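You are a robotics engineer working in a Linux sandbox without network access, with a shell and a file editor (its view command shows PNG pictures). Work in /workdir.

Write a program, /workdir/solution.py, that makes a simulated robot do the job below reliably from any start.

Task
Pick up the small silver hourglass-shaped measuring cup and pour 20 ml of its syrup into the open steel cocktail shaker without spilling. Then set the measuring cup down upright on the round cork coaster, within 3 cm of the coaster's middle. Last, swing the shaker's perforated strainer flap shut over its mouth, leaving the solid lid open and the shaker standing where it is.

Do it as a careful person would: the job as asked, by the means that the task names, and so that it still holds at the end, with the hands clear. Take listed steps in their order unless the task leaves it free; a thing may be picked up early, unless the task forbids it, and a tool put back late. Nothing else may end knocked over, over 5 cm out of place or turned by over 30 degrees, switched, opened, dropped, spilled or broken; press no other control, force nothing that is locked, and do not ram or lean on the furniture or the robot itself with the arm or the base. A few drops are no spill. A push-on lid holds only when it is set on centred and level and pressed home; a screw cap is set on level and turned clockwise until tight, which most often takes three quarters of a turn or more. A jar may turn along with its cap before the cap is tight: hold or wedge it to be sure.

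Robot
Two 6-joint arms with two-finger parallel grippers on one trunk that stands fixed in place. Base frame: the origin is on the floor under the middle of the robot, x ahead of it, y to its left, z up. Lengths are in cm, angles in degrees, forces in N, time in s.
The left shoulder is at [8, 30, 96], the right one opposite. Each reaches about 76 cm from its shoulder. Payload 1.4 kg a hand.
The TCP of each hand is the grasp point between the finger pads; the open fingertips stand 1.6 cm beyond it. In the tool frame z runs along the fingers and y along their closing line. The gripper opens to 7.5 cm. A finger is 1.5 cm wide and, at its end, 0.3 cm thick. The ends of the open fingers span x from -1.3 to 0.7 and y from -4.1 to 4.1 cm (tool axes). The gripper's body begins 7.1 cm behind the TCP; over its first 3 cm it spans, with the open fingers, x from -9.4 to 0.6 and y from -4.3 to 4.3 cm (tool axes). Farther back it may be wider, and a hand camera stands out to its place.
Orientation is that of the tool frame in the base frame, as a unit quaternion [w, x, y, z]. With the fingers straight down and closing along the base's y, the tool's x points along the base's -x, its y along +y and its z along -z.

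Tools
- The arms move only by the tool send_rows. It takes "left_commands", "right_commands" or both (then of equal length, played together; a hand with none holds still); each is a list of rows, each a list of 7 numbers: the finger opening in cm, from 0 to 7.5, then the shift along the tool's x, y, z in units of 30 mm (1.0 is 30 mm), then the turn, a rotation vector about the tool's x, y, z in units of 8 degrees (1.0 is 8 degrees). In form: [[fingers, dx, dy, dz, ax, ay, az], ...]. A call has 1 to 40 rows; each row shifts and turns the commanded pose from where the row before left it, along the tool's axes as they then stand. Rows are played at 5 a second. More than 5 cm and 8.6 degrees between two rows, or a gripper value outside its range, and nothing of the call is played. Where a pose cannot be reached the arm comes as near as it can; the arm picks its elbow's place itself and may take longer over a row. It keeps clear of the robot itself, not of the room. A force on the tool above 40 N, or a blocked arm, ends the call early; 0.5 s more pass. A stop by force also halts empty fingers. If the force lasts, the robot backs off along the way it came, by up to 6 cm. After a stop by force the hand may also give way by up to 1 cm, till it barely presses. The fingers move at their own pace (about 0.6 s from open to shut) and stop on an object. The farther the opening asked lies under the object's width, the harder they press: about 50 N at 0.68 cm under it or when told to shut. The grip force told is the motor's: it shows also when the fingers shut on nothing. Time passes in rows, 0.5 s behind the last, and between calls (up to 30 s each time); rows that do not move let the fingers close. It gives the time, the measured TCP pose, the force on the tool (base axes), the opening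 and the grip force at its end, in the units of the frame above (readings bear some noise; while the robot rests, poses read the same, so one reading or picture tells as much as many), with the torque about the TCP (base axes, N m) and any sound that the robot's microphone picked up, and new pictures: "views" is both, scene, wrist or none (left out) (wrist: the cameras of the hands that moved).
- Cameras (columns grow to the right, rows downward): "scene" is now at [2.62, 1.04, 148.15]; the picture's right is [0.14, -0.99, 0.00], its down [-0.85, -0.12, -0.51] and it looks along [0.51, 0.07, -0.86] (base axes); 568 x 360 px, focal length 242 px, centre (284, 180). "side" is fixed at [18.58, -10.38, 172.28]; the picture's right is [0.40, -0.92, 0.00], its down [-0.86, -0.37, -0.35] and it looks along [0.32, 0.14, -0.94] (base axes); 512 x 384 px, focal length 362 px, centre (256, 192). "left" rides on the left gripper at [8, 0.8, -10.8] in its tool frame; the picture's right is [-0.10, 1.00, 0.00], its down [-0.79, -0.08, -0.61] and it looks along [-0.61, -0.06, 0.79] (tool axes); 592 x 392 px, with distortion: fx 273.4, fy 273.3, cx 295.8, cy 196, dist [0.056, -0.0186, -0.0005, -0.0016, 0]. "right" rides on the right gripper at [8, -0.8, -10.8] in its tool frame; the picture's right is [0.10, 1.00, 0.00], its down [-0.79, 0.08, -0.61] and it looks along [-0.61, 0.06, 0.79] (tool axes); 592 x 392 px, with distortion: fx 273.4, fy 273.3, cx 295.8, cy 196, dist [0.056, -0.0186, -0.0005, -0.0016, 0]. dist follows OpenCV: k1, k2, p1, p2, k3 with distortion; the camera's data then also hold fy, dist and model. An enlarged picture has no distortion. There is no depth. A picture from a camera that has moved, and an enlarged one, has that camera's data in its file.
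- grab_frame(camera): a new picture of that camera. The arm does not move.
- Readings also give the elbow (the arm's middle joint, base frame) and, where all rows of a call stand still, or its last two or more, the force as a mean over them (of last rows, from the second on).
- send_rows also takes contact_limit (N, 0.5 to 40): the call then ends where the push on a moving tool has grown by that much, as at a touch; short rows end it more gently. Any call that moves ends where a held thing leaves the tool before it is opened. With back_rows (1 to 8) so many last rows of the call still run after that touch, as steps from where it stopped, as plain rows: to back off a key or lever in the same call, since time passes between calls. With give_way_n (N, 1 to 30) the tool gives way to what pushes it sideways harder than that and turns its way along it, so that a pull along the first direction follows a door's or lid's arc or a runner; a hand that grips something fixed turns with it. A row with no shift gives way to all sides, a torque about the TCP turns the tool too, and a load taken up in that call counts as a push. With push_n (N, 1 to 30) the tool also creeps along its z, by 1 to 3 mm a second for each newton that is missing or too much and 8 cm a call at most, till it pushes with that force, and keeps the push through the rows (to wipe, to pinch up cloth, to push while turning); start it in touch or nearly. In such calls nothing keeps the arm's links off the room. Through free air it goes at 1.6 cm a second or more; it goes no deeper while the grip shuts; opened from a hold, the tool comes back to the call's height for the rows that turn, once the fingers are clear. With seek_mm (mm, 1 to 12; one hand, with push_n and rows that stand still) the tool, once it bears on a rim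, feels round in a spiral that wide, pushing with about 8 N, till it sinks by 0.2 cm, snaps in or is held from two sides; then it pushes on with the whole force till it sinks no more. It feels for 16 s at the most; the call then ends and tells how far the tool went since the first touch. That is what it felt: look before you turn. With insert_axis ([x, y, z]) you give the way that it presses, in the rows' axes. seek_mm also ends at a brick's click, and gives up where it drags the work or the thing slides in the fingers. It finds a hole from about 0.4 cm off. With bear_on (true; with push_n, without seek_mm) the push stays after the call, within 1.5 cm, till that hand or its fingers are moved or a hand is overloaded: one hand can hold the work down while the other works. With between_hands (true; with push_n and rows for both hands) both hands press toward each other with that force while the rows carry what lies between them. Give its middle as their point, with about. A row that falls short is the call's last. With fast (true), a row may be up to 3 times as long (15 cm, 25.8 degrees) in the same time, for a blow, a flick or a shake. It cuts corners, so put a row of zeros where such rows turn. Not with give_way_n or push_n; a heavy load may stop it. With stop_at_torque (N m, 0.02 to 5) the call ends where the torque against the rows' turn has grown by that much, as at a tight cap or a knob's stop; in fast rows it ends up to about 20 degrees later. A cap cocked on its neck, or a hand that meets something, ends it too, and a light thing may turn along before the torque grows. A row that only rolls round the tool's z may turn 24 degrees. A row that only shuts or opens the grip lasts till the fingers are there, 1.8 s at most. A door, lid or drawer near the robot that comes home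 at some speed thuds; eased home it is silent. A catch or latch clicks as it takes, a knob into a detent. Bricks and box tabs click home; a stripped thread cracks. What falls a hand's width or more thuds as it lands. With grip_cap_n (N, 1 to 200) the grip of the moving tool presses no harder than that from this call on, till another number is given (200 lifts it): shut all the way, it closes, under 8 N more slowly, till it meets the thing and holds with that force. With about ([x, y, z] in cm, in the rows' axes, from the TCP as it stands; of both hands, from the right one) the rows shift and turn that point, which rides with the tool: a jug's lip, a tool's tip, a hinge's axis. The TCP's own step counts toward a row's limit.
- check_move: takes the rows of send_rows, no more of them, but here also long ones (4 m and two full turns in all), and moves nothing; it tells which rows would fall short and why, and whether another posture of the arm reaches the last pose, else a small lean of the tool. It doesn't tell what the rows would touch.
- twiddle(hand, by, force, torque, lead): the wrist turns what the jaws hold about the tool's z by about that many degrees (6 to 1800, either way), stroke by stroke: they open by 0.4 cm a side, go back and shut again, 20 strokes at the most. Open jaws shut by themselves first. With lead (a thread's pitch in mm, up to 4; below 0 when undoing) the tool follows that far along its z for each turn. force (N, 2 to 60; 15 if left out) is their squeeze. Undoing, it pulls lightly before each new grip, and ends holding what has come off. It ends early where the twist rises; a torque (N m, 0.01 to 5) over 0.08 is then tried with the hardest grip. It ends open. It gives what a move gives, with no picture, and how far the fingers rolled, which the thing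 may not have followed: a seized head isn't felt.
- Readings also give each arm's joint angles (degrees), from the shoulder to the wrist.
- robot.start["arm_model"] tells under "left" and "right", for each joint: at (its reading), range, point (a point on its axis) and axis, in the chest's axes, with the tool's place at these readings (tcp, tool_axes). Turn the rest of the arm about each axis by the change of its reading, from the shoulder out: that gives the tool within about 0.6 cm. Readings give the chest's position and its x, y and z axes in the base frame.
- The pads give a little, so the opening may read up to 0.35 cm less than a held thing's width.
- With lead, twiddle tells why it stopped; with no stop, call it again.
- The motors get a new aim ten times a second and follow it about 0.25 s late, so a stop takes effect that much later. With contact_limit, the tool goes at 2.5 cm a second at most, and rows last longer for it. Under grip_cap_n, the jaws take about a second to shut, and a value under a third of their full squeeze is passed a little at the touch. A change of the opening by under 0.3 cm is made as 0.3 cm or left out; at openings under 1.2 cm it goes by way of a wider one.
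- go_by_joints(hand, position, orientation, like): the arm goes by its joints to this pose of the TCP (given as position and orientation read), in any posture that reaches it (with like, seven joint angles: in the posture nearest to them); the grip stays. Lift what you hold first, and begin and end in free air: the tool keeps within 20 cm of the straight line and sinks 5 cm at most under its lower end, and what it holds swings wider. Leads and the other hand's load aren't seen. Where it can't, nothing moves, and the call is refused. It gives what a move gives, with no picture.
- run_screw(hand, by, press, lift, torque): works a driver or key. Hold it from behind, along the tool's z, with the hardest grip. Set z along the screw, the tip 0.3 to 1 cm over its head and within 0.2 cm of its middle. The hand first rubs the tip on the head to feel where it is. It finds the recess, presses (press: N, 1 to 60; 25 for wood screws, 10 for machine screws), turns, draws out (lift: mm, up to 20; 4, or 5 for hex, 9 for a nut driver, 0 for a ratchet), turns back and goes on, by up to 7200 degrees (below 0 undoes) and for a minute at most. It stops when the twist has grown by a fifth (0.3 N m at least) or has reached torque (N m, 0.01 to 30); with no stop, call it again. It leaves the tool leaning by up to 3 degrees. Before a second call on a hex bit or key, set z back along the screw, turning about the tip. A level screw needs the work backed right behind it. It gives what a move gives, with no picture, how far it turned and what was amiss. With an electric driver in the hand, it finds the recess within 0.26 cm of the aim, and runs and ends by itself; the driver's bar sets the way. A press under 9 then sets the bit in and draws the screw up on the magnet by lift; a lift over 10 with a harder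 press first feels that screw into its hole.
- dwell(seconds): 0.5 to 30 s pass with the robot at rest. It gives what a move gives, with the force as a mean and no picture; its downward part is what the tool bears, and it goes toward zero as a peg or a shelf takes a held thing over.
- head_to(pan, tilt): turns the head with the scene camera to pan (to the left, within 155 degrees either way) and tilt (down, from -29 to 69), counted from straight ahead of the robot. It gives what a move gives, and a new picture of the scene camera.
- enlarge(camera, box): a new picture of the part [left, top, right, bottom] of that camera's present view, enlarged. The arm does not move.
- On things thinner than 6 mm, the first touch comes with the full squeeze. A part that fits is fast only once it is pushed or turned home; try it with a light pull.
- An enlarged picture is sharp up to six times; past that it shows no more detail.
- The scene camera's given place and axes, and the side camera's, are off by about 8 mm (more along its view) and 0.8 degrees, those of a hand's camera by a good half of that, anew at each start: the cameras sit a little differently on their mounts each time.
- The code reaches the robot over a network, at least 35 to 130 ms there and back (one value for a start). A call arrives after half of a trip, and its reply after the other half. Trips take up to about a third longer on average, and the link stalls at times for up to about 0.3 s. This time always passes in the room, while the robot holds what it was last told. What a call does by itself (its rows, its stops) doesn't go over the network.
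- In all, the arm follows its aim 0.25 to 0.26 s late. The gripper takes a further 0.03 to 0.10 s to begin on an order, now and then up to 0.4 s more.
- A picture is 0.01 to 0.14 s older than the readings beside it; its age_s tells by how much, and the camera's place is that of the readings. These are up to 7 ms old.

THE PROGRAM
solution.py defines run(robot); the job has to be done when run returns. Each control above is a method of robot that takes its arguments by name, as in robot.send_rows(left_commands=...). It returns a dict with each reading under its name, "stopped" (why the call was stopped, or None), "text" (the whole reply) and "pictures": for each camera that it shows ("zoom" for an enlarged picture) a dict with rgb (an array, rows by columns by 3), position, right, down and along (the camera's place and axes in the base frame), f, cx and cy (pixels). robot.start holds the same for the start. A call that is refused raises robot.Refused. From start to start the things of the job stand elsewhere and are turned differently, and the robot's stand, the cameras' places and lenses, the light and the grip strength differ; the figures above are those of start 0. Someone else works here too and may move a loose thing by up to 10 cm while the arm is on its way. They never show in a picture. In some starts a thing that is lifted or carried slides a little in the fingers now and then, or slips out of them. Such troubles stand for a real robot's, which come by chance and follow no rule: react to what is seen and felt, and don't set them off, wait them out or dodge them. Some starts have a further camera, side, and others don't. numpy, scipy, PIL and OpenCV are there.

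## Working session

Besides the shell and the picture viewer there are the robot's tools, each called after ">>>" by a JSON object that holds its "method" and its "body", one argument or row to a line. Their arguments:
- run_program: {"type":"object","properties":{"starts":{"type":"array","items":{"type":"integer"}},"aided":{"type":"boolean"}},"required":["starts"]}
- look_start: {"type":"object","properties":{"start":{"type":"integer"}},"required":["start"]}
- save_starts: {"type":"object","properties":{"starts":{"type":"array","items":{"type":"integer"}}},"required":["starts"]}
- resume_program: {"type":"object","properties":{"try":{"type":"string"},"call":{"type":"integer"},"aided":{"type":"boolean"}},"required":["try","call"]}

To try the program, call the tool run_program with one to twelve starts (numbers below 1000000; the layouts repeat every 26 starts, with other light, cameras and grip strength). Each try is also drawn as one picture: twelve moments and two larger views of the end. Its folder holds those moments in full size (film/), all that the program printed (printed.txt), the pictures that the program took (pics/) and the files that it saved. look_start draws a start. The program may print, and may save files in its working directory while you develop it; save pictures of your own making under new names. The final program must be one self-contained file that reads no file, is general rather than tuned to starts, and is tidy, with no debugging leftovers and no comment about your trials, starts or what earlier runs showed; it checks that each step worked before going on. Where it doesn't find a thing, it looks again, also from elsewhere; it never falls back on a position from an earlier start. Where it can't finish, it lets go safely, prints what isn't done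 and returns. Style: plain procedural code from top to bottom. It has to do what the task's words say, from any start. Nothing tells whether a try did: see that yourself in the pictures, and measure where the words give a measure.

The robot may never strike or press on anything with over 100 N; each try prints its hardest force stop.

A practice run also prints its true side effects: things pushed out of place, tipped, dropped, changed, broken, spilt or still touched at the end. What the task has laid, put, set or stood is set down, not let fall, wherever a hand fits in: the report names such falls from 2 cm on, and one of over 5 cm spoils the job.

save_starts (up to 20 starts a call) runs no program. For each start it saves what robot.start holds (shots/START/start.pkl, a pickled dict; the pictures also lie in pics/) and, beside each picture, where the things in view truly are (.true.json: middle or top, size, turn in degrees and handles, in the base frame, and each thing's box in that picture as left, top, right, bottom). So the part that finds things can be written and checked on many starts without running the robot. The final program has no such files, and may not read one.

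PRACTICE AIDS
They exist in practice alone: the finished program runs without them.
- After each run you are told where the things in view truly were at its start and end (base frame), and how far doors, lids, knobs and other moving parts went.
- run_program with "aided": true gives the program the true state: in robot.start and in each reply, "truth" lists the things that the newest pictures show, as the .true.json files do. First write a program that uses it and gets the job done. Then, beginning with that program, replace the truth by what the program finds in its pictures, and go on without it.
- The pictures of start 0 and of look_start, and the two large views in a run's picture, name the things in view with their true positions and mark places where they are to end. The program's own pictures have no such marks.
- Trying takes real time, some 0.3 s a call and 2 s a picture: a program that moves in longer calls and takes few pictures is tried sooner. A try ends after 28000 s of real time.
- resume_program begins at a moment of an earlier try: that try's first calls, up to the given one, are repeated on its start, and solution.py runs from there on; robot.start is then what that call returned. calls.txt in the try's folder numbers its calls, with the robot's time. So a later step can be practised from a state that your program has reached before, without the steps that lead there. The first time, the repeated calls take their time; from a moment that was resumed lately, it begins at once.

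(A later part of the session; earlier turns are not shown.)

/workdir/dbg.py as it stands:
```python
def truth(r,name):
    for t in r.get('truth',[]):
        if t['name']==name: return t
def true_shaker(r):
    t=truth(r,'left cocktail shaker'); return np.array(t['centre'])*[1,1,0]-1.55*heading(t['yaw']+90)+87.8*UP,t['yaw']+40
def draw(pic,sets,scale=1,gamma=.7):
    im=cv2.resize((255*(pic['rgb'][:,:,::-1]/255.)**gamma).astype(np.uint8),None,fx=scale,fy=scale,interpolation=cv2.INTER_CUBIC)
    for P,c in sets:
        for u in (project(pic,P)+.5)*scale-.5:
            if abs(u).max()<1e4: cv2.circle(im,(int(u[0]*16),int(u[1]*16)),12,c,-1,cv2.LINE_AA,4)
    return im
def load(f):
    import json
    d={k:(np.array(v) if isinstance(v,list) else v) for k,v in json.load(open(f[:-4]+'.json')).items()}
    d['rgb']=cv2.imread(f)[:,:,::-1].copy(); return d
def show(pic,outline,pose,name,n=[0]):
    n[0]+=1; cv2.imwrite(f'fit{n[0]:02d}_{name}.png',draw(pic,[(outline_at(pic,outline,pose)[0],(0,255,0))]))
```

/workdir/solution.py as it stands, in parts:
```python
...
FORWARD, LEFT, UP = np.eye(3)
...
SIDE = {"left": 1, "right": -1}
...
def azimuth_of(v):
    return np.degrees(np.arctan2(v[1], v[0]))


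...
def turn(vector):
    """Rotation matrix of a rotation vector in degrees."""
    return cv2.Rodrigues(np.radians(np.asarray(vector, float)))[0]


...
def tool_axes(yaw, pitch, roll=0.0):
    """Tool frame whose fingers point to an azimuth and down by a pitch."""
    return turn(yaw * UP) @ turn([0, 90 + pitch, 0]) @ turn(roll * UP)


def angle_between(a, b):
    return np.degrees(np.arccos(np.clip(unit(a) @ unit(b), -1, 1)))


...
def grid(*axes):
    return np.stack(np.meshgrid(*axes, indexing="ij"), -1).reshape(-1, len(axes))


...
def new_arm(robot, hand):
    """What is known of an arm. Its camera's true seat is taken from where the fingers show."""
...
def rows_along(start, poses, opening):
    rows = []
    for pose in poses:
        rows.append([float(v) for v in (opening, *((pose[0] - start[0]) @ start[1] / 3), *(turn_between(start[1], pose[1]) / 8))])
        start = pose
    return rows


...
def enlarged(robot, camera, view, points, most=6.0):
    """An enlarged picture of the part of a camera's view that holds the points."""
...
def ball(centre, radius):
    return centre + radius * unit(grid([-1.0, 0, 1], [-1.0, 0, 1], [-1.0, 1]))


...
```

View /workdir/v/m.png

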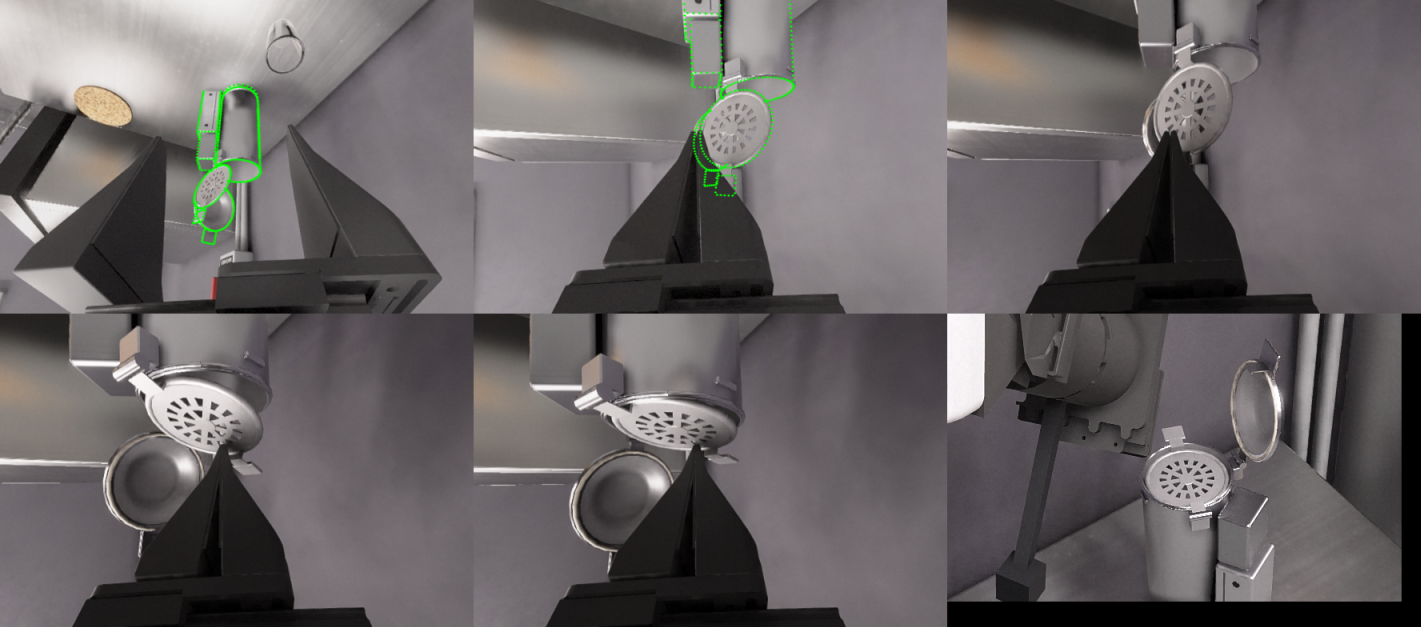

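```bash
cd /workdir
cat > e11.py <<'E'
def run(robot):
    import pickle
    arms={h:new_arm(robot,h) for h in SIDE}
    rows={}
    for h,a in arms.items():
        goal=np.array([29,33.*SIDE[h],95]),tool_axes(0,90)
        ps=[(a['aim'][0]+(goal[0]-a['aim'][0])*k/5,a['aim'][1]) for k in (1,2,3,4,5)]
        rows[h+'_commands']=rows_along(a['aim'],ps,7.5)
    r=robot.send_rows(**rows)
    C=np.array(truth(robot.start,'coaster')['centre']); J=np.array(truth(robot.start,'jigger')['centre']); S,sig=true_shaker(robot.start)
    d=C-robot.start['pictures']['scene']['position']
    r=robot.head_to(pan=float(azimuth_of(d)),tilt=float(angle_between(d,UP)-90)); v=r['pictures']['scene']
    dial=truth(r,'glasswasher program dial') or truth(robot.start,'glasswasher program dial')
    F=turn(azimuth_of(dial['axis'])*UP); c=np.array(dial['centre'])*[1,1,0]+F@(turn(-45*UP)@np.array([54.6-28.3,5.6+8.4,0]))+72*UP
    enlarged(robot,'scene',v,grid([-25.5,25.5],[-22.5,22.5],[0,24])@F.T+c)
    enlarged(robot,'scene',v,ball(C,7)); enlarged(robot,'scene',v,ball(J,7)); enlarged(robot,'scene',v,ball(S-3*UP,14))
    g=truth(r,'shot glass')
    if g: enlarged(robot,'scene',v,ball(np.array(g['centre']),7))
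E
cat parts/{00,10,20,30,40}*.py dbg.py e11.py > solution.py
```

```text
(no output)
```

>>> {"method": "run_program", "body": {
  "starts": [2,6,9,10,12,13,16,17,18,20,24,25],
  "aided": true
}}

```text
start 2: the program ran to its end; ended at 4 s after 7 calls; force stops 0; side effects: none; picture: runs/011_start2/film.png
truly, at the start (base frame, cm): jigger middle [33.4, -5.1, 76.4], turned 42.0 degrees; left cocktail shaker middle [65.0, -4.3, 79.9], turned 174.0 degrees; coaster middle [45.1, 2.0, 72.3], turned -18.0 degrees; left cocktail shaker strainer middle [61.1, -5.5, 92.5], turned to 102.0 degrees (shut 0.0, open 104.0); shot glass middle [53.1, 25.1, 75.0], turned 45.0 degrees; glasswasher start button middle [50.9, -29.7, 64.1], slid to -0.0 (shut 0.0, open 0.2); glasswasher program dial middle [31.9, -12.0, 64.7], turned to 0.0 degrees (shut 0.0, open 240.0); left cocktail shaker lid middle [69.2, -6.9, 91.9], turned to 102.1 degrees (shut 0.0, open 104.0)
truly, at the end (base frame, cm): jigger middle [33.4, -5.1, 76.4], turned 42.0 degrees; left cocktail shaker middle [65.0, -4.3, 79.9], turned 174.0 degrees; coaster middle [45.1, 2.0, 72.3], turned -18.0 degrees; left cocktail shaker strainer middle [61.1, -5.5, 92.5], turned to 102.0 degrees (shut 0.0, open 104.0); shot glass middle [53.1, 25.1, 75.0], turned 45.0 degrees; glasswasher program dial middle [31.9, -12.0, 64.7], turned to 0.0 degrees (shut 0.0, open 240.0); glasswasher start button middle [50.9, -29.7, 64.1], slid to -0.0 (shut 0.0, open 0.2); glasswasher power button middle [25.4, -4.3, 64.1], slid to -0.0 (shut 0.0, open 0.2)
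truly, parts that move: left cocktail shaker strainer turns from 0 (shut) to 104 (open) degrees: 102 at the start, 102 to 102 on the way, 102 at the end; glasswasher start button slides from 0 (shut) to 2 (open) mm: -0 at the start, -0 to -0 on the way, -0 at the end; glasswasher program dial turns from 0 (shut) to 240 (open) degrees: 0 at the start, 0 to 0 on the way, 0 at the end; left cocktail shaker lid turns from 0 (shut) to 104 (open) degrees: 102.1 at the start, 102.1 to 102.1 on the way, 102.1 at the end; glasswasher power button slides from 0 (shut) to 2 (open) mm: -0 at the start, -0 to -0 on the way, -0 at the end

start 6: the program ran to its end; ended at 4 s after 6 calls; force stops 0; side effects: none; picture: runs/011_start6/film.png
truly, at the start (base frame, cm): jigger middle [45.7, 26.5, 76.4], turned -86.0 degrees; left cocktail shaker middle [65.1, -9.2, 79.9], turned -102.0 degrees; coaster middle [37.0, -3.8, 72.3], turned 27.0 degrees; left cocktail shaker strainer middle [65.8, -13.2, 92.5], turned to 102.0 degrees (shut 0.0, open 104.0); glasswasher program dial middle [29.1, 19.0, 64.7], turned to 0.0 degrees (shut 0.0, open 240.0); glasswasher start button middle [30.0, -7.0, 64.1], slid to -0.0 (shut 0.0, open 0.2); shot glass middle [70.3, 14.1, 75.0], turned 0.0 degrees; bottle cooler door middle [34.9, -51.6, 49.8], turned to 0.0 degrees (shut 0.0, open 112.0)
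truly, at the end (base frame, cm): jigger middle [45.7, 26.5, 76.4], turned -86.0 degrees; left cocktail shaker middle [65.1, -9.2, 79.9], turned -102.0 degrees; coaster middle [37.0, -3.8, 72.3], turned 27.0 degrees; left cocktail shaker strainer middle [65.8, -13.2, 92.5], turned to 102.0 degrees (shut 0.0, open 104.0); glasswasher program dial middle [29.1, 19.0, 64.7], turned to 0.0 degrees (shut 0.0, open 240.0); glasswasher start button middle [30.0, -7.0, 64.1], slid to -0.0 (shut 0.0, open 0.2)
truly, parts that move: left cocktail shaker strainer turns from 0 (shut) to 104 (open) degrees: 102 at the start, 102 to 102 on the way, 102 at the end; glasswasher program dial turns from 0 (shut) to 240 (open) degrees: 0 at the start, 0 to 0 on the way, 0 at the end; glasswasher start button slides from 0 (shut) to 2 (open) mm: -0 at the start, -0 to -0 on the way, -0 at the end; bottle cooler door turns from 0 (shut) to 112 (open) degrees: 0 at the start, 0 to 0 on the way, 0 at the end

start 9: the program ran to its end; ended at 4 s after 7 calls; force stops 0; side effects: none; picture: runs/011_start9/film.png
truly, at the start (base frame, cm): jigger middle [42.1, -4.7, 76.4], turned -66.0 degrees; left cocktail shaker middle [62.6, 8.1, 79.9], turned 163.0 degrees; coaster middle [62.7, -11.0, 72.3], turned -109.0 degrees; left cocktail shaker strainer middle [58.6, 7.7, 92.5], turned to 102.0 degrees (shut 0.0, open 104.0); shot glass middle [57.0, 21.2, 75.0], turned 45.0 degrees; glasswasher start button middle [47.4, -26.2, 64.1], slid to -0.0 (shut 0.0, open 0.2); glasswasher program dial middle [28.3, -8.4, 64.7], turned to 0.0 degrees (shut 0.0, open 240.0); left cocktail shaker lid middle [66.2, 4.8, 91.9], turned to 102.1 degrees (shut 0.0, open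 104.0)
truly, at the end (base frame, cm): jigger middle [42.1, -4.7, 76.4], turned -66.0 degrees; left cocktail shaker middle [62.6, 8.1, 79.9], turned 163.0 degrees; coaster middle [62.7, -11.0, 72.3], turned -109.0 degrees; left cocktail shaker strainer middle [58.6, 7.7, 92.5], turned to 102.0 degrees (shut 0.0, open 104.0); glasswasher start button middle [47.4, -26.2, 64.1], slid to -0.0 (shut 0.0, open 0.2); shot glass middle [57.0, 21.2, 75.0], turned 45.0 degrees; glasswasher program dial middle [28.3, -8.4, 64.7], turned to 0.0 degrees (shut 0.0, open 240.0)
truly, parts that move: left cocktail shaker strainer turns from 0 (shut) to 104 (open) degrees: 102 at the start, 102 to 102 on the way, 102 at the end; glasswasher start button slides from 0 (shut) to 2 (open) mm: -0 at the start, -0 to -0 on the way, -0 at the end; glasswasher program dial turns from 0 (shut) to 240 (open) degrees: 0 at the start, 0 to 0 on the way, 0 at the end; left cocktail shaker lid turns from 0 (shut) to 104 (open) degrees: 102.1 at the start, 102.1 to 102.1 on the way, 102.1 at the end

start 10: the program ran to its end; ended at 4 s after 7 calls; force stops 0; side effects: none; picture: runs/011_start10/film.png
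truly, at the start (base frame, cm): jigger middle [42.1, 11.1, 76.4], turned -106.0 degrees; left cocktail shaker middle [61.3, 15.3, 79.9], turned -160.0 degrees; coaster middle [36.3, -4.2, 72.3], turned -96.0 degrees; left cocktail shaker strainer middle [58.3, 12.6, 92.5], turned to 102.0 degrees (shut 0.0, open 104.0); shot glass middle [50.3, 27.9, 75.0], turned 45.0 degrees; glasswasher start button middle [47.4, -26.2, 64.1], slid to -0.0 (shut 0.0, open 0.2); left cocktail shaker lid middle [66.2, 14.7, 91.9], turned to 102.1 degrees (shut 0.0, open 104.0); glasswasher program dial middle [28.3, -8.4, 64.7], turned to 0.0 degrees (shut 0.0, open 240.0)
truly, at the end (base frame, cm): jigger middle [42.1, 11.1, 76.4], turned -106.0 degrees; left cocktail shaker middle [61.3, 15.3, 79.9], turned -160.0 degrees; coaster middle [36.3, -4.2, 72.3], turned -96.0 degrees; left cocktail shaker strainer middle [58.3, 12.6, 92.5], turned to 102.0 degrees (shut 0.0, open 104.0); shot glass middle [50.3, 27.9, 75.0], turned 45.0 degrees; glasswasher start button middle [47.4, -26.2, 64.1], slid to -0.0 (shut 0.0, open 0.2); glasswasher program dial middle [28.3, -8.4, 64.7], turned to 0.0 degrees (shut 0.0, open 240.0); left cocktail shaker lid middle [66.2, 14.7, 91.9], turned to 102.1 degrees (shut 0.0, open 104.0)
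truly, parts that move: left cocktail shaker strainer turns from 0 (shut) to 104 (open) degrees: 102 at the start, 102 to 102 on the way, 102 at the end; glasswasher start button slides from 0 (shut) to 2 (open) mm: -0 at the start, -0 to -0 on the way, -0 at the end; left cocktail shaker lid turns from 0 (shut) to 104 (open) degrees: 102.1 at the start, 102.1 to 102.1 on the way, 102.1 at the end; glasswasher program dial turns from 0 (shut) to 240 (open) degrees: 0 at the start, 0 to 0 on the way, 0 at the end

start 12: the program ran to its end; ended at 4 s after 7 calls; force stops 0; side effects: none; picture: runs/011_start12/film.png
truly, at the start (base frame, cm): jigger middle [40.5, 4.6, 76.4], turned 168.0 degrees; left cocktail shaker middle [56.2, 10.9, 79.9], turned -111.0 degrees; coaster middle [52.0, -15.8, 72.3], turned 77.0 degrees; left cocktail shaker strainer middle [56.2, 6.9, 92.5], turned to 102.0 degrees (shut 0.0, open 104.0); shot glass middle [51.0, 27.2, 75.0], turned 45.0 degrees; left cocktail shaker lid middle [59.7, 14.3, 91.9], turned to 102.1 degrees (shut 0.0, open 104.0); glasswasher start button middle [47.4, -26.2, 64.1], slid to -0.0 (shut 0.0, open 0.2); glasswasher program dial middle [28.3, -8.4, 64.7], turned to 0.0 degrees (shut 0.0, open 240.0)
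truly, at the end (base frame, cm): jigger middle [40.5, 4.6, 76.4], turned 168.0 degrees; left cocktail shaker middle [56.2, 10.9, 79.9], turned -111.0 degrees; coaster middle [52.0, -15.8, 72.3], turned 77.0 degrees; left cocktail shaker strainer middle [56.2, 6.9, 92.5], turned to 102.0 degrees (shut 0.0, open 104.0); shot glass middle [51.0, 27.2, 75.0], turned 45.0 degrees; left cocktail shaker lid middle [59.7, 14.3, 91.9], turned to 102.1 degrees (shut 0.0, open 104.0); glasswasher start button middle [47.4, -26.2, 64.1], slid to -0.0 (shut 0.0, open 0.2); glasswasher program dial middle [28.3, -8.4, 64.7], turned to 0.0 degrees (shut 0.0, open 240.0)
truly, parts that move: left cocktail shaker strainer turns from 0 (shut) to 104 (open) degrees: 102 at the start, 102 to 102 on the way, 102 at the end; left cocktail shaker lid turns from 0 (shut) to 104 (open) degrees: 102.1 at the start, 102.1 to 102.1 on the way, 102.1 at the end; glasswasher start button slides from 0 (shut) to 2 (open) mm: -0 at the start, -0 to -0 on the way, -0 at the end; glasswasher program dial turns from 0 (shut) to 240 (open) degrees: 0 at the start, 0 to 0 on the way, 0 at the end

start 13: the program ran to its end; ended at 4 s after 7 calls; force stops 0; side effects: none; picture: runs/011_start13/film.png
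truly, at the start (base frame, cm): jigger middle [41.2, 11.0, 76.4], turned -128.0 degrees; left cocktail shaker middle [69.0, 3.0, 79.9], turned 19.0 degrees; coaster middle [42.1, -2.1, 72.3], turned 147.0 degrees; left cocktail shaker strainer middle [72.0, 5.7, 92.5], turned to 102.0 degrees (shut 0.0, open 104.0); shot glass middle [53.7, 25.4, 75.0], turned 45.0 degrees; glasswasher start button middle [50.9, -22.6, 64.1], slid to -0.0 (shut 0.0, open 0.2); glasswasher program dial middle [31.9, -4.9, 64.7], turned to 0.0 degrees (shut 0.0, open 240.0); left cocktail shaker lid middle [64.1, 3.5, 91.9], turned to 102.1 degrees (shut 0.0, open 104.0)
truly, at the end (base frame, cm): jigger middle [41.2, 11.0, 76.4], turned -128.0 degrees; left cocktail shaker middle [69.0, 3.0, 79.9], turned 19.0 degrees; coaster middle [42.1, -2.1, 72.3], turned 147.0 degrees; left cocktail shaker strainer middle [72.0, 5.7, 92.5], turned to 102.0 degrees (shut 0.0, open 104.0); shot glass middle [53.7, 25.4, 75.0], turned 45.0 degrees; glasswasher start button middle [50.9, -22.6, 64.1], slid to -0.0 (shut 0.0, open 0.2); glasswasher program dial middle [31.9, -4.9, 64.7], turned to 0.0 degrees (shut 0.0, open 240.0); glasswasher power button middle [25.4, 2.8, 64.1], slid to -0.0 (shut 0.0, open 0.2)
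truly, parts that move: left cocktail shaker strainer turns from 0 (shut) to 104 (open) degrees: 102 at the start, 102 to 102 on the way, 102 at the end; glasswasher start button slides from 0 (shut) to 2 (open) mm: -0 at the start, -0 to -0 on the way, -0 at the end; glasswasher program dial turns from 0 (shut) to 240 (open) degrees: 0 at the start, 0 to 0 on the way, 0 at the end; left cocktail shaker lid turns from 0 (shut) to 104 (open) degrees: 102.1 at the start, 102.1 to 102.1 on the way, 102.1 at the end; glasswasher power button slides from 0 (shut) to 2 (open) mm: -0 at the start, -0 to -0 on the way, -0 at the end

start 16: the program ran to its end; ended at 4 s after 7 calls; force stops 0; side effects: none; picture: runs/011_start16/film.png
truly, at the start (base frame, cm): jigger middle [37.1, 3.9, 76.4], turned 82.0 degrees; left cocktail shaker middle [75.1, 13.4, 79.9], turned -2.0 degrees; coaster middle [64.1, 3.7, 72.3], turned 26.0 degrees; left cocktail shaker strainer middle [78.8, 14.8, 92.5], turned to 102.0 degrees (shut 0.0, open 104.0); shot glass middle [58.8, 30.5, 75.0], turned 45.0 degrees; glasswasher start button middle [50.9, -22.6, 64.1], slid to -0.0 (shut 0.0, open 0.2); left cocktail shaker lid middle [70.7, 15.7, 91.9], turned to 102.1 degrees (shut 0.0, open 104.0); glasswasher program dial middle [31.9, -4.9, 64.7], turned to 0.0 degrees (shut 0.0, open 240.0)
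truly, at the end (base frame, cm): jigger middle [37.1, 3.9, 76.4], turned 82.0 degrees; left cocktail shaker middle [75.1, 13.4, 79.9], turned -2.0 degrees; coaster middle [64.1, 3.7, 72.3], turned 26.0 degrees; left cocktail shaker strainer middle [78.8, 14.8, 92.5], turned to 102.0 degrees (shut 0.0, open 104.0); shot glass middle [58.8, 30.5, 75.0], turned 45.0 degrees; glasswasher start button middle [50.9, -22.6, 64.1], slid to -0.0 (shut 0.0, open 0.2); glasswasher program dial middle [31.9, -4.9, 64.7], turned to 0.0 degrees (shut 0.0, open 240.0); glasswasher power button middle [25.4, 2.8, 64.1], slid to -0.0 (shut 0.0, open 0.2)
truly, parts that move: left cocktail shaker strainer turns from 0 (shut) to 104 (open) degrees: 102 at the start, 102 to 102 on the way, 102 at the end; glasswasher start button slides from 0 (shut) to 2 (open) mm: -0 at the start, -0 to -0 on the way, -0 at the end; left cocktail shaker lid turns from 0 (shut) to 104 (open) degrees: 102.1 at the start, 102.1 to 102.1 on the way, 102.1 at the end; glasswasher program dial turns from 0 (shut) to 240 (open) degrees: 0 at the start, 0 to 0 on the way, 0 at the end; glasswasher power button slides from 0 (shut) to 2 (open) mm: -0 at the start, -0 to -0 on the way, -0 at the end

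start 17: the program ran to its end; ended at 4 s after 7 calls; force stops 0; side effects: none; picture: runs/011_start17/film.png
truly, at the start (base frame, cm): jigger middle [51.7, 15.1, 76.4], turned 53.0 degrees; left cocktail shaker middle [59.2, 4.4, 79.9], turned -168.0 degrees; coaster middle [50.4, -12.4, 72.3], turned 104.0 degrees; left cocktail shaker strainer middle [55.8, 2.1, 92.5], turned to 102.0 degrees (shut 0.0, open 104.0); shot glass middle [62.1, 33.8, 75.0], turned 45.0 degrees; glasswasher start button middle [50.9, -22.6, 64.1], slid to -0.0 (shut 0.0, open 0.2); glasswasher program dial middle [31.9, -4.9, 64.7], turned to 0.0 degrees (shut 0.0, open 240.0); left cocktail shaker lid middle [63.9, 3.2, 91.9], turned to 102.1 degrees (shut 0.0, open 104.0)
truly, at the end (base frame, cm): jigger middle [51.7, 15.1, 76.4], turned 53.0 degrees; left cocktail shaker middle [59.2, 4.4, 79.9], turned -168.0 degrees; coaster middle [50.4, -12.4, 72.3], turned 104.0 degrees; left cocktail shaker strainer middle [55.8, 2.1, 92.5], turned to 102.0 degrees (shut 0.0, open 104.0); shot glass middle [62.1, 33.8, 75.0], turned 45.0 degrees; glasswasher start button middle [50.9, -22.6, 64.1], slid to -0.0 (shut 0.0, open 0.2); glasswasher program dial middle [31.9, -4.9, 64.7], turned to 0.0 degrees (shut 0.0, open 240.0); glasswasher power button middle [25.4, 2.8, 64.1], slid to -0.0 (shut 0.0, open 0.2)
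truly, parts that move: left cocktail shaker strainer turns from 0 (shut) to 104 (open) degrees: 102 at the start, 102 to 102 on the way, 102 at the end; glasswasher start button slides from 0 (shut) to 2 (open) mm: -0 at the start, -0 to -0 on the way, -0 at the end; glasswasher program dial turns from 0 (shut) to 240 (open) degrees: 0 at the start, 0 to 0 on the way, 0 at the end; left cocktail shaker lid turns from 0 (shut) to 104 (open) degrees: 102.1 at the start, 102.1 to 102.1 on the way, 102.1 at the end; glasswasher power button slides from 0 (shut) to 2 (open) mm: -0 at the start, -0 to -0 on the way, -0 at the end

start 18: the program ran to its end; ended at 4 s after 7 calls; force stops 0; side effects: none; picture: runs/011_start18/film.png
truly, at the start (base frame, cm): jigger middle [27.9, 3.5, 76.4], turned 124.0 degrees; left cocktail shaker middle [46.5, -4.7, 79.9], turned -112.0 degrees; coaster middle [57.4, -17.0, 72.3], turned -79.0 degrees; left cocktail shaker strainer middle [46.5, -8.7, 92.5], turned to 102.0 degrees (shut 0.0, open 104.0); shot glass middle [47.5, 19.2, 75.0], turned 45.0 degrees; glasswasher start button middle [47.4, -26.2, 64.1], slid to -0.0 (shut 0.0, open 0.2); left cocktail shaker lid middle [50.1, -1.3, 91.9], turned to 102.1 degrees (shut 0.0, open 104.0); glasswasher program dial middle [28.3, -8.4, 64.7], turned to 0.0 degrees (shut 0.0, open 240.0)
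truly, at the end (base frame, cm): jigger middle [27.9, 3.5, 76.4], turned 124.0 degrees; left cocktail shaker middle [46.5, -4.7, 79.9], turned -112.0 degrees; coaster middle [57.4, -17.0, 72.3], turned -79.0 degrees; left cocktail shaker strainer middle [46.5, -8.7, 92.5], turned to 102.0 degrees (shut 0.0, open 104.0); shot glass middle [47.5, 19.2, 75.0], turned 45.0 degrees; glasswasher start button middle [47.4, -26.2, 64.1], slid to -0.0 (shut 0.0, open 0.2); left cocktail shaker lid middle [50.1, -1.3, 91.9], turned to 102.1 degrees (shut 0.0, open 104.0); glasswasher program dial middle [28.3, -8.4, 64.7], turned to 0.0 degrees (shut 0.0, open 240.0)
truly, parts that move: left cocktail shaker strainer turns from 0 (shut) to 104 (open) degrees: 102 at the start, 102 to 102 on the way, 102 at the end; glasswasher start button slides from 0 (shut) to 2 (open) mm: -0 at the start, -0 to -0 on the way, -0 at the end; left cocktail shaker lid turns from 0 (shut) to 104 (open) degrees: 102.1 at the start, 102.1 to 102.1 on the way, 102.1 at the end; glasswasher program dial turns from 0 (shut) to 240 (open) degrees: 0 at the start, 0 to 0 on the way, 0 at the end; glasswasher power button slides from 0 (shut) to 2 (open) mm: -0 at the start, -0 to -0 on the way, -0 at the end

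start 20: the program ran to its end; ended at 4 s after 7 calls; force stops 0; side effects: none; picture: runs/011_start20/film.png
truly, at the start (base frame, cm): jigger middle [42.3, 15.4, 76.4], turned 109.0 degrees; left cocktail shaker middle [70.8, 8.7, 79.9], turned 137.0 degrees; coaster middle [50.7, -4.5, 72.3], turned 136.0 degrees; left cocktail shaker strainer middle [67.1, 10.1, 92.5], turned to 102.0 degrees (shut 0.0, open 104.0); glasswasher start button middle [47.4, -26.2, 64.1], slid to -0.0 (shut 0.0, open 0.2); shot glass middle [58.9, 19.3, 75.0], turned 45.0 degrees; glasswasher program dial middle [28.3, -8.4, 64.7], turned to 0.0 degrees (shut 0.0, open 240.0); left cocktail shaker lid middle [72.6, 4.1, 91.9], turned to 102.1 degrees (shut 0.0, open 104.0)
truly, at the end (base frame, cm): jigger middle [42.3, 15.4, 76.4], turned 109.0 degrees; left cocktail shaker middle [70.8, 8.7, 79.9], turned 137.0 degrees; coaster middle [50.7, -4.5, 72.3], turned 136.0 degrees; left cocktail shaker strainer middle [67.1, 10.1, 92.5], turned to 102.0 degrees (shut 0.0, open 104.0); glasswasher start button middle [47.4, -26.2, 64.1], slid to -0.0 (shut 0.0, open 0.2); shot glass middle [58.9, 19.3, 75.0], turned 45.0 degrees; glasswasher program dial middle [28.3, -8.4, 64.7], turned to 0.0 degrees (shut 0.0, open 240.0)
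truly, parts that move: left cocktail shaker strainer turns from 0 (shut) to 104 (open) degrees: 102 at the start, 102 to 102 on the way, 102 at the end; glasswasher start button slides from 0 (shut) to 2 (open) mm: -0 at the start, -0 to -0 on the way, -0 at the end; glasswasher program dial turns from 0 (shut) to 240 (open) degrees: 0 at the start, 0 to 0 on the way, 0 at the end; left cocktail shaker lid turns from 0 (shut) to 104 (open) degrees: 102.1 at the start, 102.1 to 102.1 on the way, 102.1 at the end

start 24: the program ran to its end; ended at 4 s after 6 calls; force stops 0; side effects: none; picture: runs/011_start24/film.png
truly, at the start (base frame, cm): jigger middle [40.4, -2.5, 76.4], turned 171.0 degrees; left cocktail shaker middle [71.6, -4.1, 79.9], turned -101.0 degrees; coaster middle [59.3, -17.2, 72.3], turned 89.0 degrees; left cocktail shaker strainer middle [72.4, -8.0, 92.5], turned to 102.0 degrees (shut 0.0, open 104.0); glasswasher start button middle [47.4, -40.3, 64.1], slid to -0.0 (shut 0.0, open 0.2); glasswasher program dial middle [28.3, -22.6, 64.7], turned to 0.0 degrees (shut 0.0, open 240.0); shot glass middle [59.0, 5.1, 75.0], turned 45.0 degrees
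truly, at the end (base frame, cm): jigger middle [40.4, -2.5, 76.4], turned 171.0 degrees; left cocktail shaker middle [71.6, -4.1, 79.9], turned -101.0 degrees; coaster middle [59.3, -17.2, 72.3], turned 89.0 degrees; left cocktail shaker strainer middle [72.4, -8.0, 92.5], turned to 102.0 degrees (shut 0.0, open 104.0); glasswasher program dial middle [28.3, -22.6, 64.7], turned to 0.0 degrees (shut 0.0, open 240.0); glasswasher power button middle [21.9, -14.9, 64.1], slid to -0.0 (shut 0.0, open 0.2); glasswasher start button middle [47.4, -40.3, 64.1], slid to -0.0 (shut 0.0, open 0.2)
truly, parts that move: left cocktail shaker strainer turns from 0 (shut) to 104 (open) degrees: 102 at the start, 102 to 102 on the way, 102 at the end; glasswasher start button slides from 0 (shut) to 2 (open) mm: -0 at the start, -0 to -0 on the way, -0 at the end; glasswasher program dial turns from 0 (shut) to 240 (open) degrees: 0 at the start, 0 to 0 on the way, 0 at the end; glasswasher power button slides from 0 (shut) to 2 (open) mm: -0 at the start, -0 to -0 on the way, -0 at the end

start 25: the program ran to its end; ended at 4 s after 7 calls; force stops 0; side effects: none; picture: runs/011_start25/film.png
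truly, at the start (base frame, cm): jigger middle [49.3, 24.4, 76.4], turned 117.0 degrees; left cocktail shaker middle [57.4, 13.5, 79.9], turned -175.0 degrees; coaster middle [63.4, -7.2, 72.3], turned -94.0 degrees; left cocktail shaker strainer middle [53.8, 11.7, 92.5], turned to 102.0 degrees (shut 0.0, open 104.0); shot glass middle [60.2, 31.9, 75.0], turned 45.0 degrees; glasswasher start button middle [47.4, -26.2, 64.1], slid to -0.0 (shut 0.0, open 0.2); left cocktail shaker lid middle [62.0, 11.8, 91.9], turned to 102.1 degrees (shut 0.0, open 104.0); glasswasher program dial middle [28.3, -8.4, 64.7], turned to 0.0 degrees (shut 0.0, open 240.0)
truly, at the end (base frame, cm): jigger middle [49.3, 24.4, 76.4], turned 117.0 degrees; left cocktail shaker middle [57.4, 13.5, 79.9], turned -175.0 degrees; coaster middle [63.4, -7.2, 72.3], turned -94.0 degrees; left cocktail shaker strainer middle [53.8, 11.7, 92.5], turned to 102.0 degrees (shut 0.0, open 104.0); glasswasher start button middle [47.4, -26.2, 64.1], slid to -0.0 (shut 0.0, open 0.2); shot glass middle [60.2, 31.9, 75.0], turned 45.0 degrees; glasswasher program dial middle [28.3, -8.4, 64.7], turned to 0.0 degrees (shut 0.0, open 240.0); left cocktail shaker lid middle [62.0, 11.8, 91.9], turned to 102.1 degrees (shut 0.0, open 104.0)
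truly, parts that move: left cocktail shaker strainer turns from 0 (shut) to 104 (open) degrees: 102 at the start, 102 to 102 on the way, 102 at the end; glasswasher start button slides from 0 (shut) to 2 (open) mm: -0 at the start, -0 to -0 on the way, -0 at the end; left cocktail shaker lid turns from 0 (shut) to 104 (open) degrees: 102.1 at the start, 102.1 to 102.1 on the way, 102.1 at the end; glasswasher program dial turns from 0 (shut) to 240 (open) degrees: 0 at the start, 0 to 0 on the way, 0 at the end
```

```bash
cd /workdir; ls; wc -l parts/*; cat parts/00_head.py parts/10_geometry.py
```

```text
dbg.py
e10.py
e11.py
e9.py
exp_common.py
layouts.py
lib0.py
lv.py
mont.py
parts
pics
plan_test.py
pt2.py
runs
shaker.json
shfit.py
shots
solution.py
start0
t1.py
t2.py
t3.py
t4.py
t5.py
t6.py
t7.py
t8.py
tab.py
v
vis.py
   47 parts/00_head.py
   73 parts/10_geometry.py
  254 parts/20_vision.py
   91 parts/30_arm.py
   92 parts/40_model.py
  557 total
"""Pour 20 ml from the measuring cup into the shaker, set the cup on the coaster, shut the strainer flap.

Lengths are in cm and angles in degrees. Poses are pairs (position, axes).
"""
import cv2
import numpy as np
from scipy.ndimage import map_coordinates
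from scipy.spatial.transform import Rotation

FORWARD, LEFT, UP = np.eye(3)
ORIGIN = np.zeros(3), np.eye(3)
SIDE = {"left": 1, "right": -1}
DOSE = 20.0

# The measuring cup: outer radius over height.
CUP_Z = [0.0, 3.35, 3.55, 8.8]
CUP_R = [1.86, 0.885, 0.885, 2.17]
CUP_HEIGHT = CUP_Z[-1]

# The shaker. Azimuths count from the strainer's hinge.
SHAKER_RADIUS = 3.4
SHAKER_HEIGHT = 15.8
HINGE_RADIUS = 4.2
HANDLE_AZIMUTH = 50.0
LID_AZIMUTH = 100.0
FLAP_OPEN = 102.0

COASTER_RADIUS = 5.0
COASTER_HEIGHT = 0.6
TOP_HALF = (25.5, 22.5)

# The arms.
UPPER_ARM = 26.4
FOREARM = 25.23
LINK = 7.38
WRIST_TO_TCP = np.array([4.34, 0.0, 16.7])
ARM_RADIUS = 4.5
MIN_GAP = 1.2
FINGER_EDGES = [
    (0.84, -3.97, 0.78, 0.82, -4.37, -1.37), (0.85, -4.44, -1.67, 0.86, -6.0, -5.42),
    (0.93, -5.88, -6.37, 0.91, -4.28, -6.35), (0.75, -3.66, 0.27, 0.84, -3.99, -5.72),
    (-1.99, -3.87, 0.23, -5.23, -3.93, -4.24), (0.56, -6.01, -6.41, -1.24, -6.02, -6.4),
    (0.11, -2.99, -7.17, 0.1, -0.29, -7.15), (0.85, 3.95, 0.78, 0.81, 4.38, -1.37),
    (0.83, 4.47, -1.65, 0.8, 6.04, -5.4), (0.81, 0.78, -6.51, 0.81, 4.07, -6.49),
    (0.77, 3.64, 0.27, 0.84, 3.99, -5.72), (-2.19, 3.83, 0.12, -4.31, 3.91, -2.86)]


# ---------------------------------------------------------------- geometry


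def unit(v):
    return v / np.linalg.norm(v, axis=-1, keepdims=True)


def heading(azimuth):
    a = np.radians(azimuth)
    return np.array([np.cos(a), np.sin(a), 0.0])


def azimuth_of(v):
    return np.degrees(np.arctan2(v[1], v[0]))


def wrap(angle):
    return (angle + 180) % 360 - 180


def turn(vector):
    """Rotation matrix of a rotation vector in degrees."""
    return cv2.Rodrigues(np.radians(np.asarray(vector, float)))[0]


def turn_between(R0, R1):
    """Rotation vector in degrees from R0 to R1, in R0's axes."""
    return Rotation.from_matrix(R0.T @ R1).as_rotvec(degrees=True)


def tool_axes(yaw, pitch, roll=0.0):
    """Tool frame whose fingers point to an azimuth and down by a pitch."""
    return turn(yaw * UP) @ turn([0, 90 + pitch, 0]) @ turn(roll * UP)


def angle_between(a, b):
    return np.degrees(np.arccos(np.clip(unit(a) @ unit(b), -1, 1)))


def leaning_to(axis):
    """Smallest rotation that takes the vertical to this axis."""
    v = np.cross(UP, axis)
    return turn(v / max(np.linalg.norm(v), 1e-9) * angle_between(UP, axis))


def compose(a, b):
    """Poses are pairs (position, axes); b is given in a's frame."""
    return a[0] + a[1] @ b[0], a[1] @ b[1]


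def inverse(a):
    return -a[1].T @ a[0], a[1].T


def shifted(pose, by):
    return pose[0] + by, pose[1]


def between(a, b, step, angle):
    """Evenly spaced poses after a, up to and including b."""
    w = turn_between(a[1], b[1])
    n = int(max(1, np.ceil(np.linalg.norm(b[0] - a[0]) / step), np.ceil(np.linalg.norm(w) / angle)))
    return [(a[0] + (b[0] - a[0]) * k / n, a[1] @ turn(w * k / n)) for k in range(1, n + 1)]


def grid(*axes):
    return np.stack(np.meshgrid(*axes, indexing="ij"), -1).reshape(-1, len(axes))


def span(half, step):
    return np.arange(-int(half / step), int(half / step) + 1) * step
```

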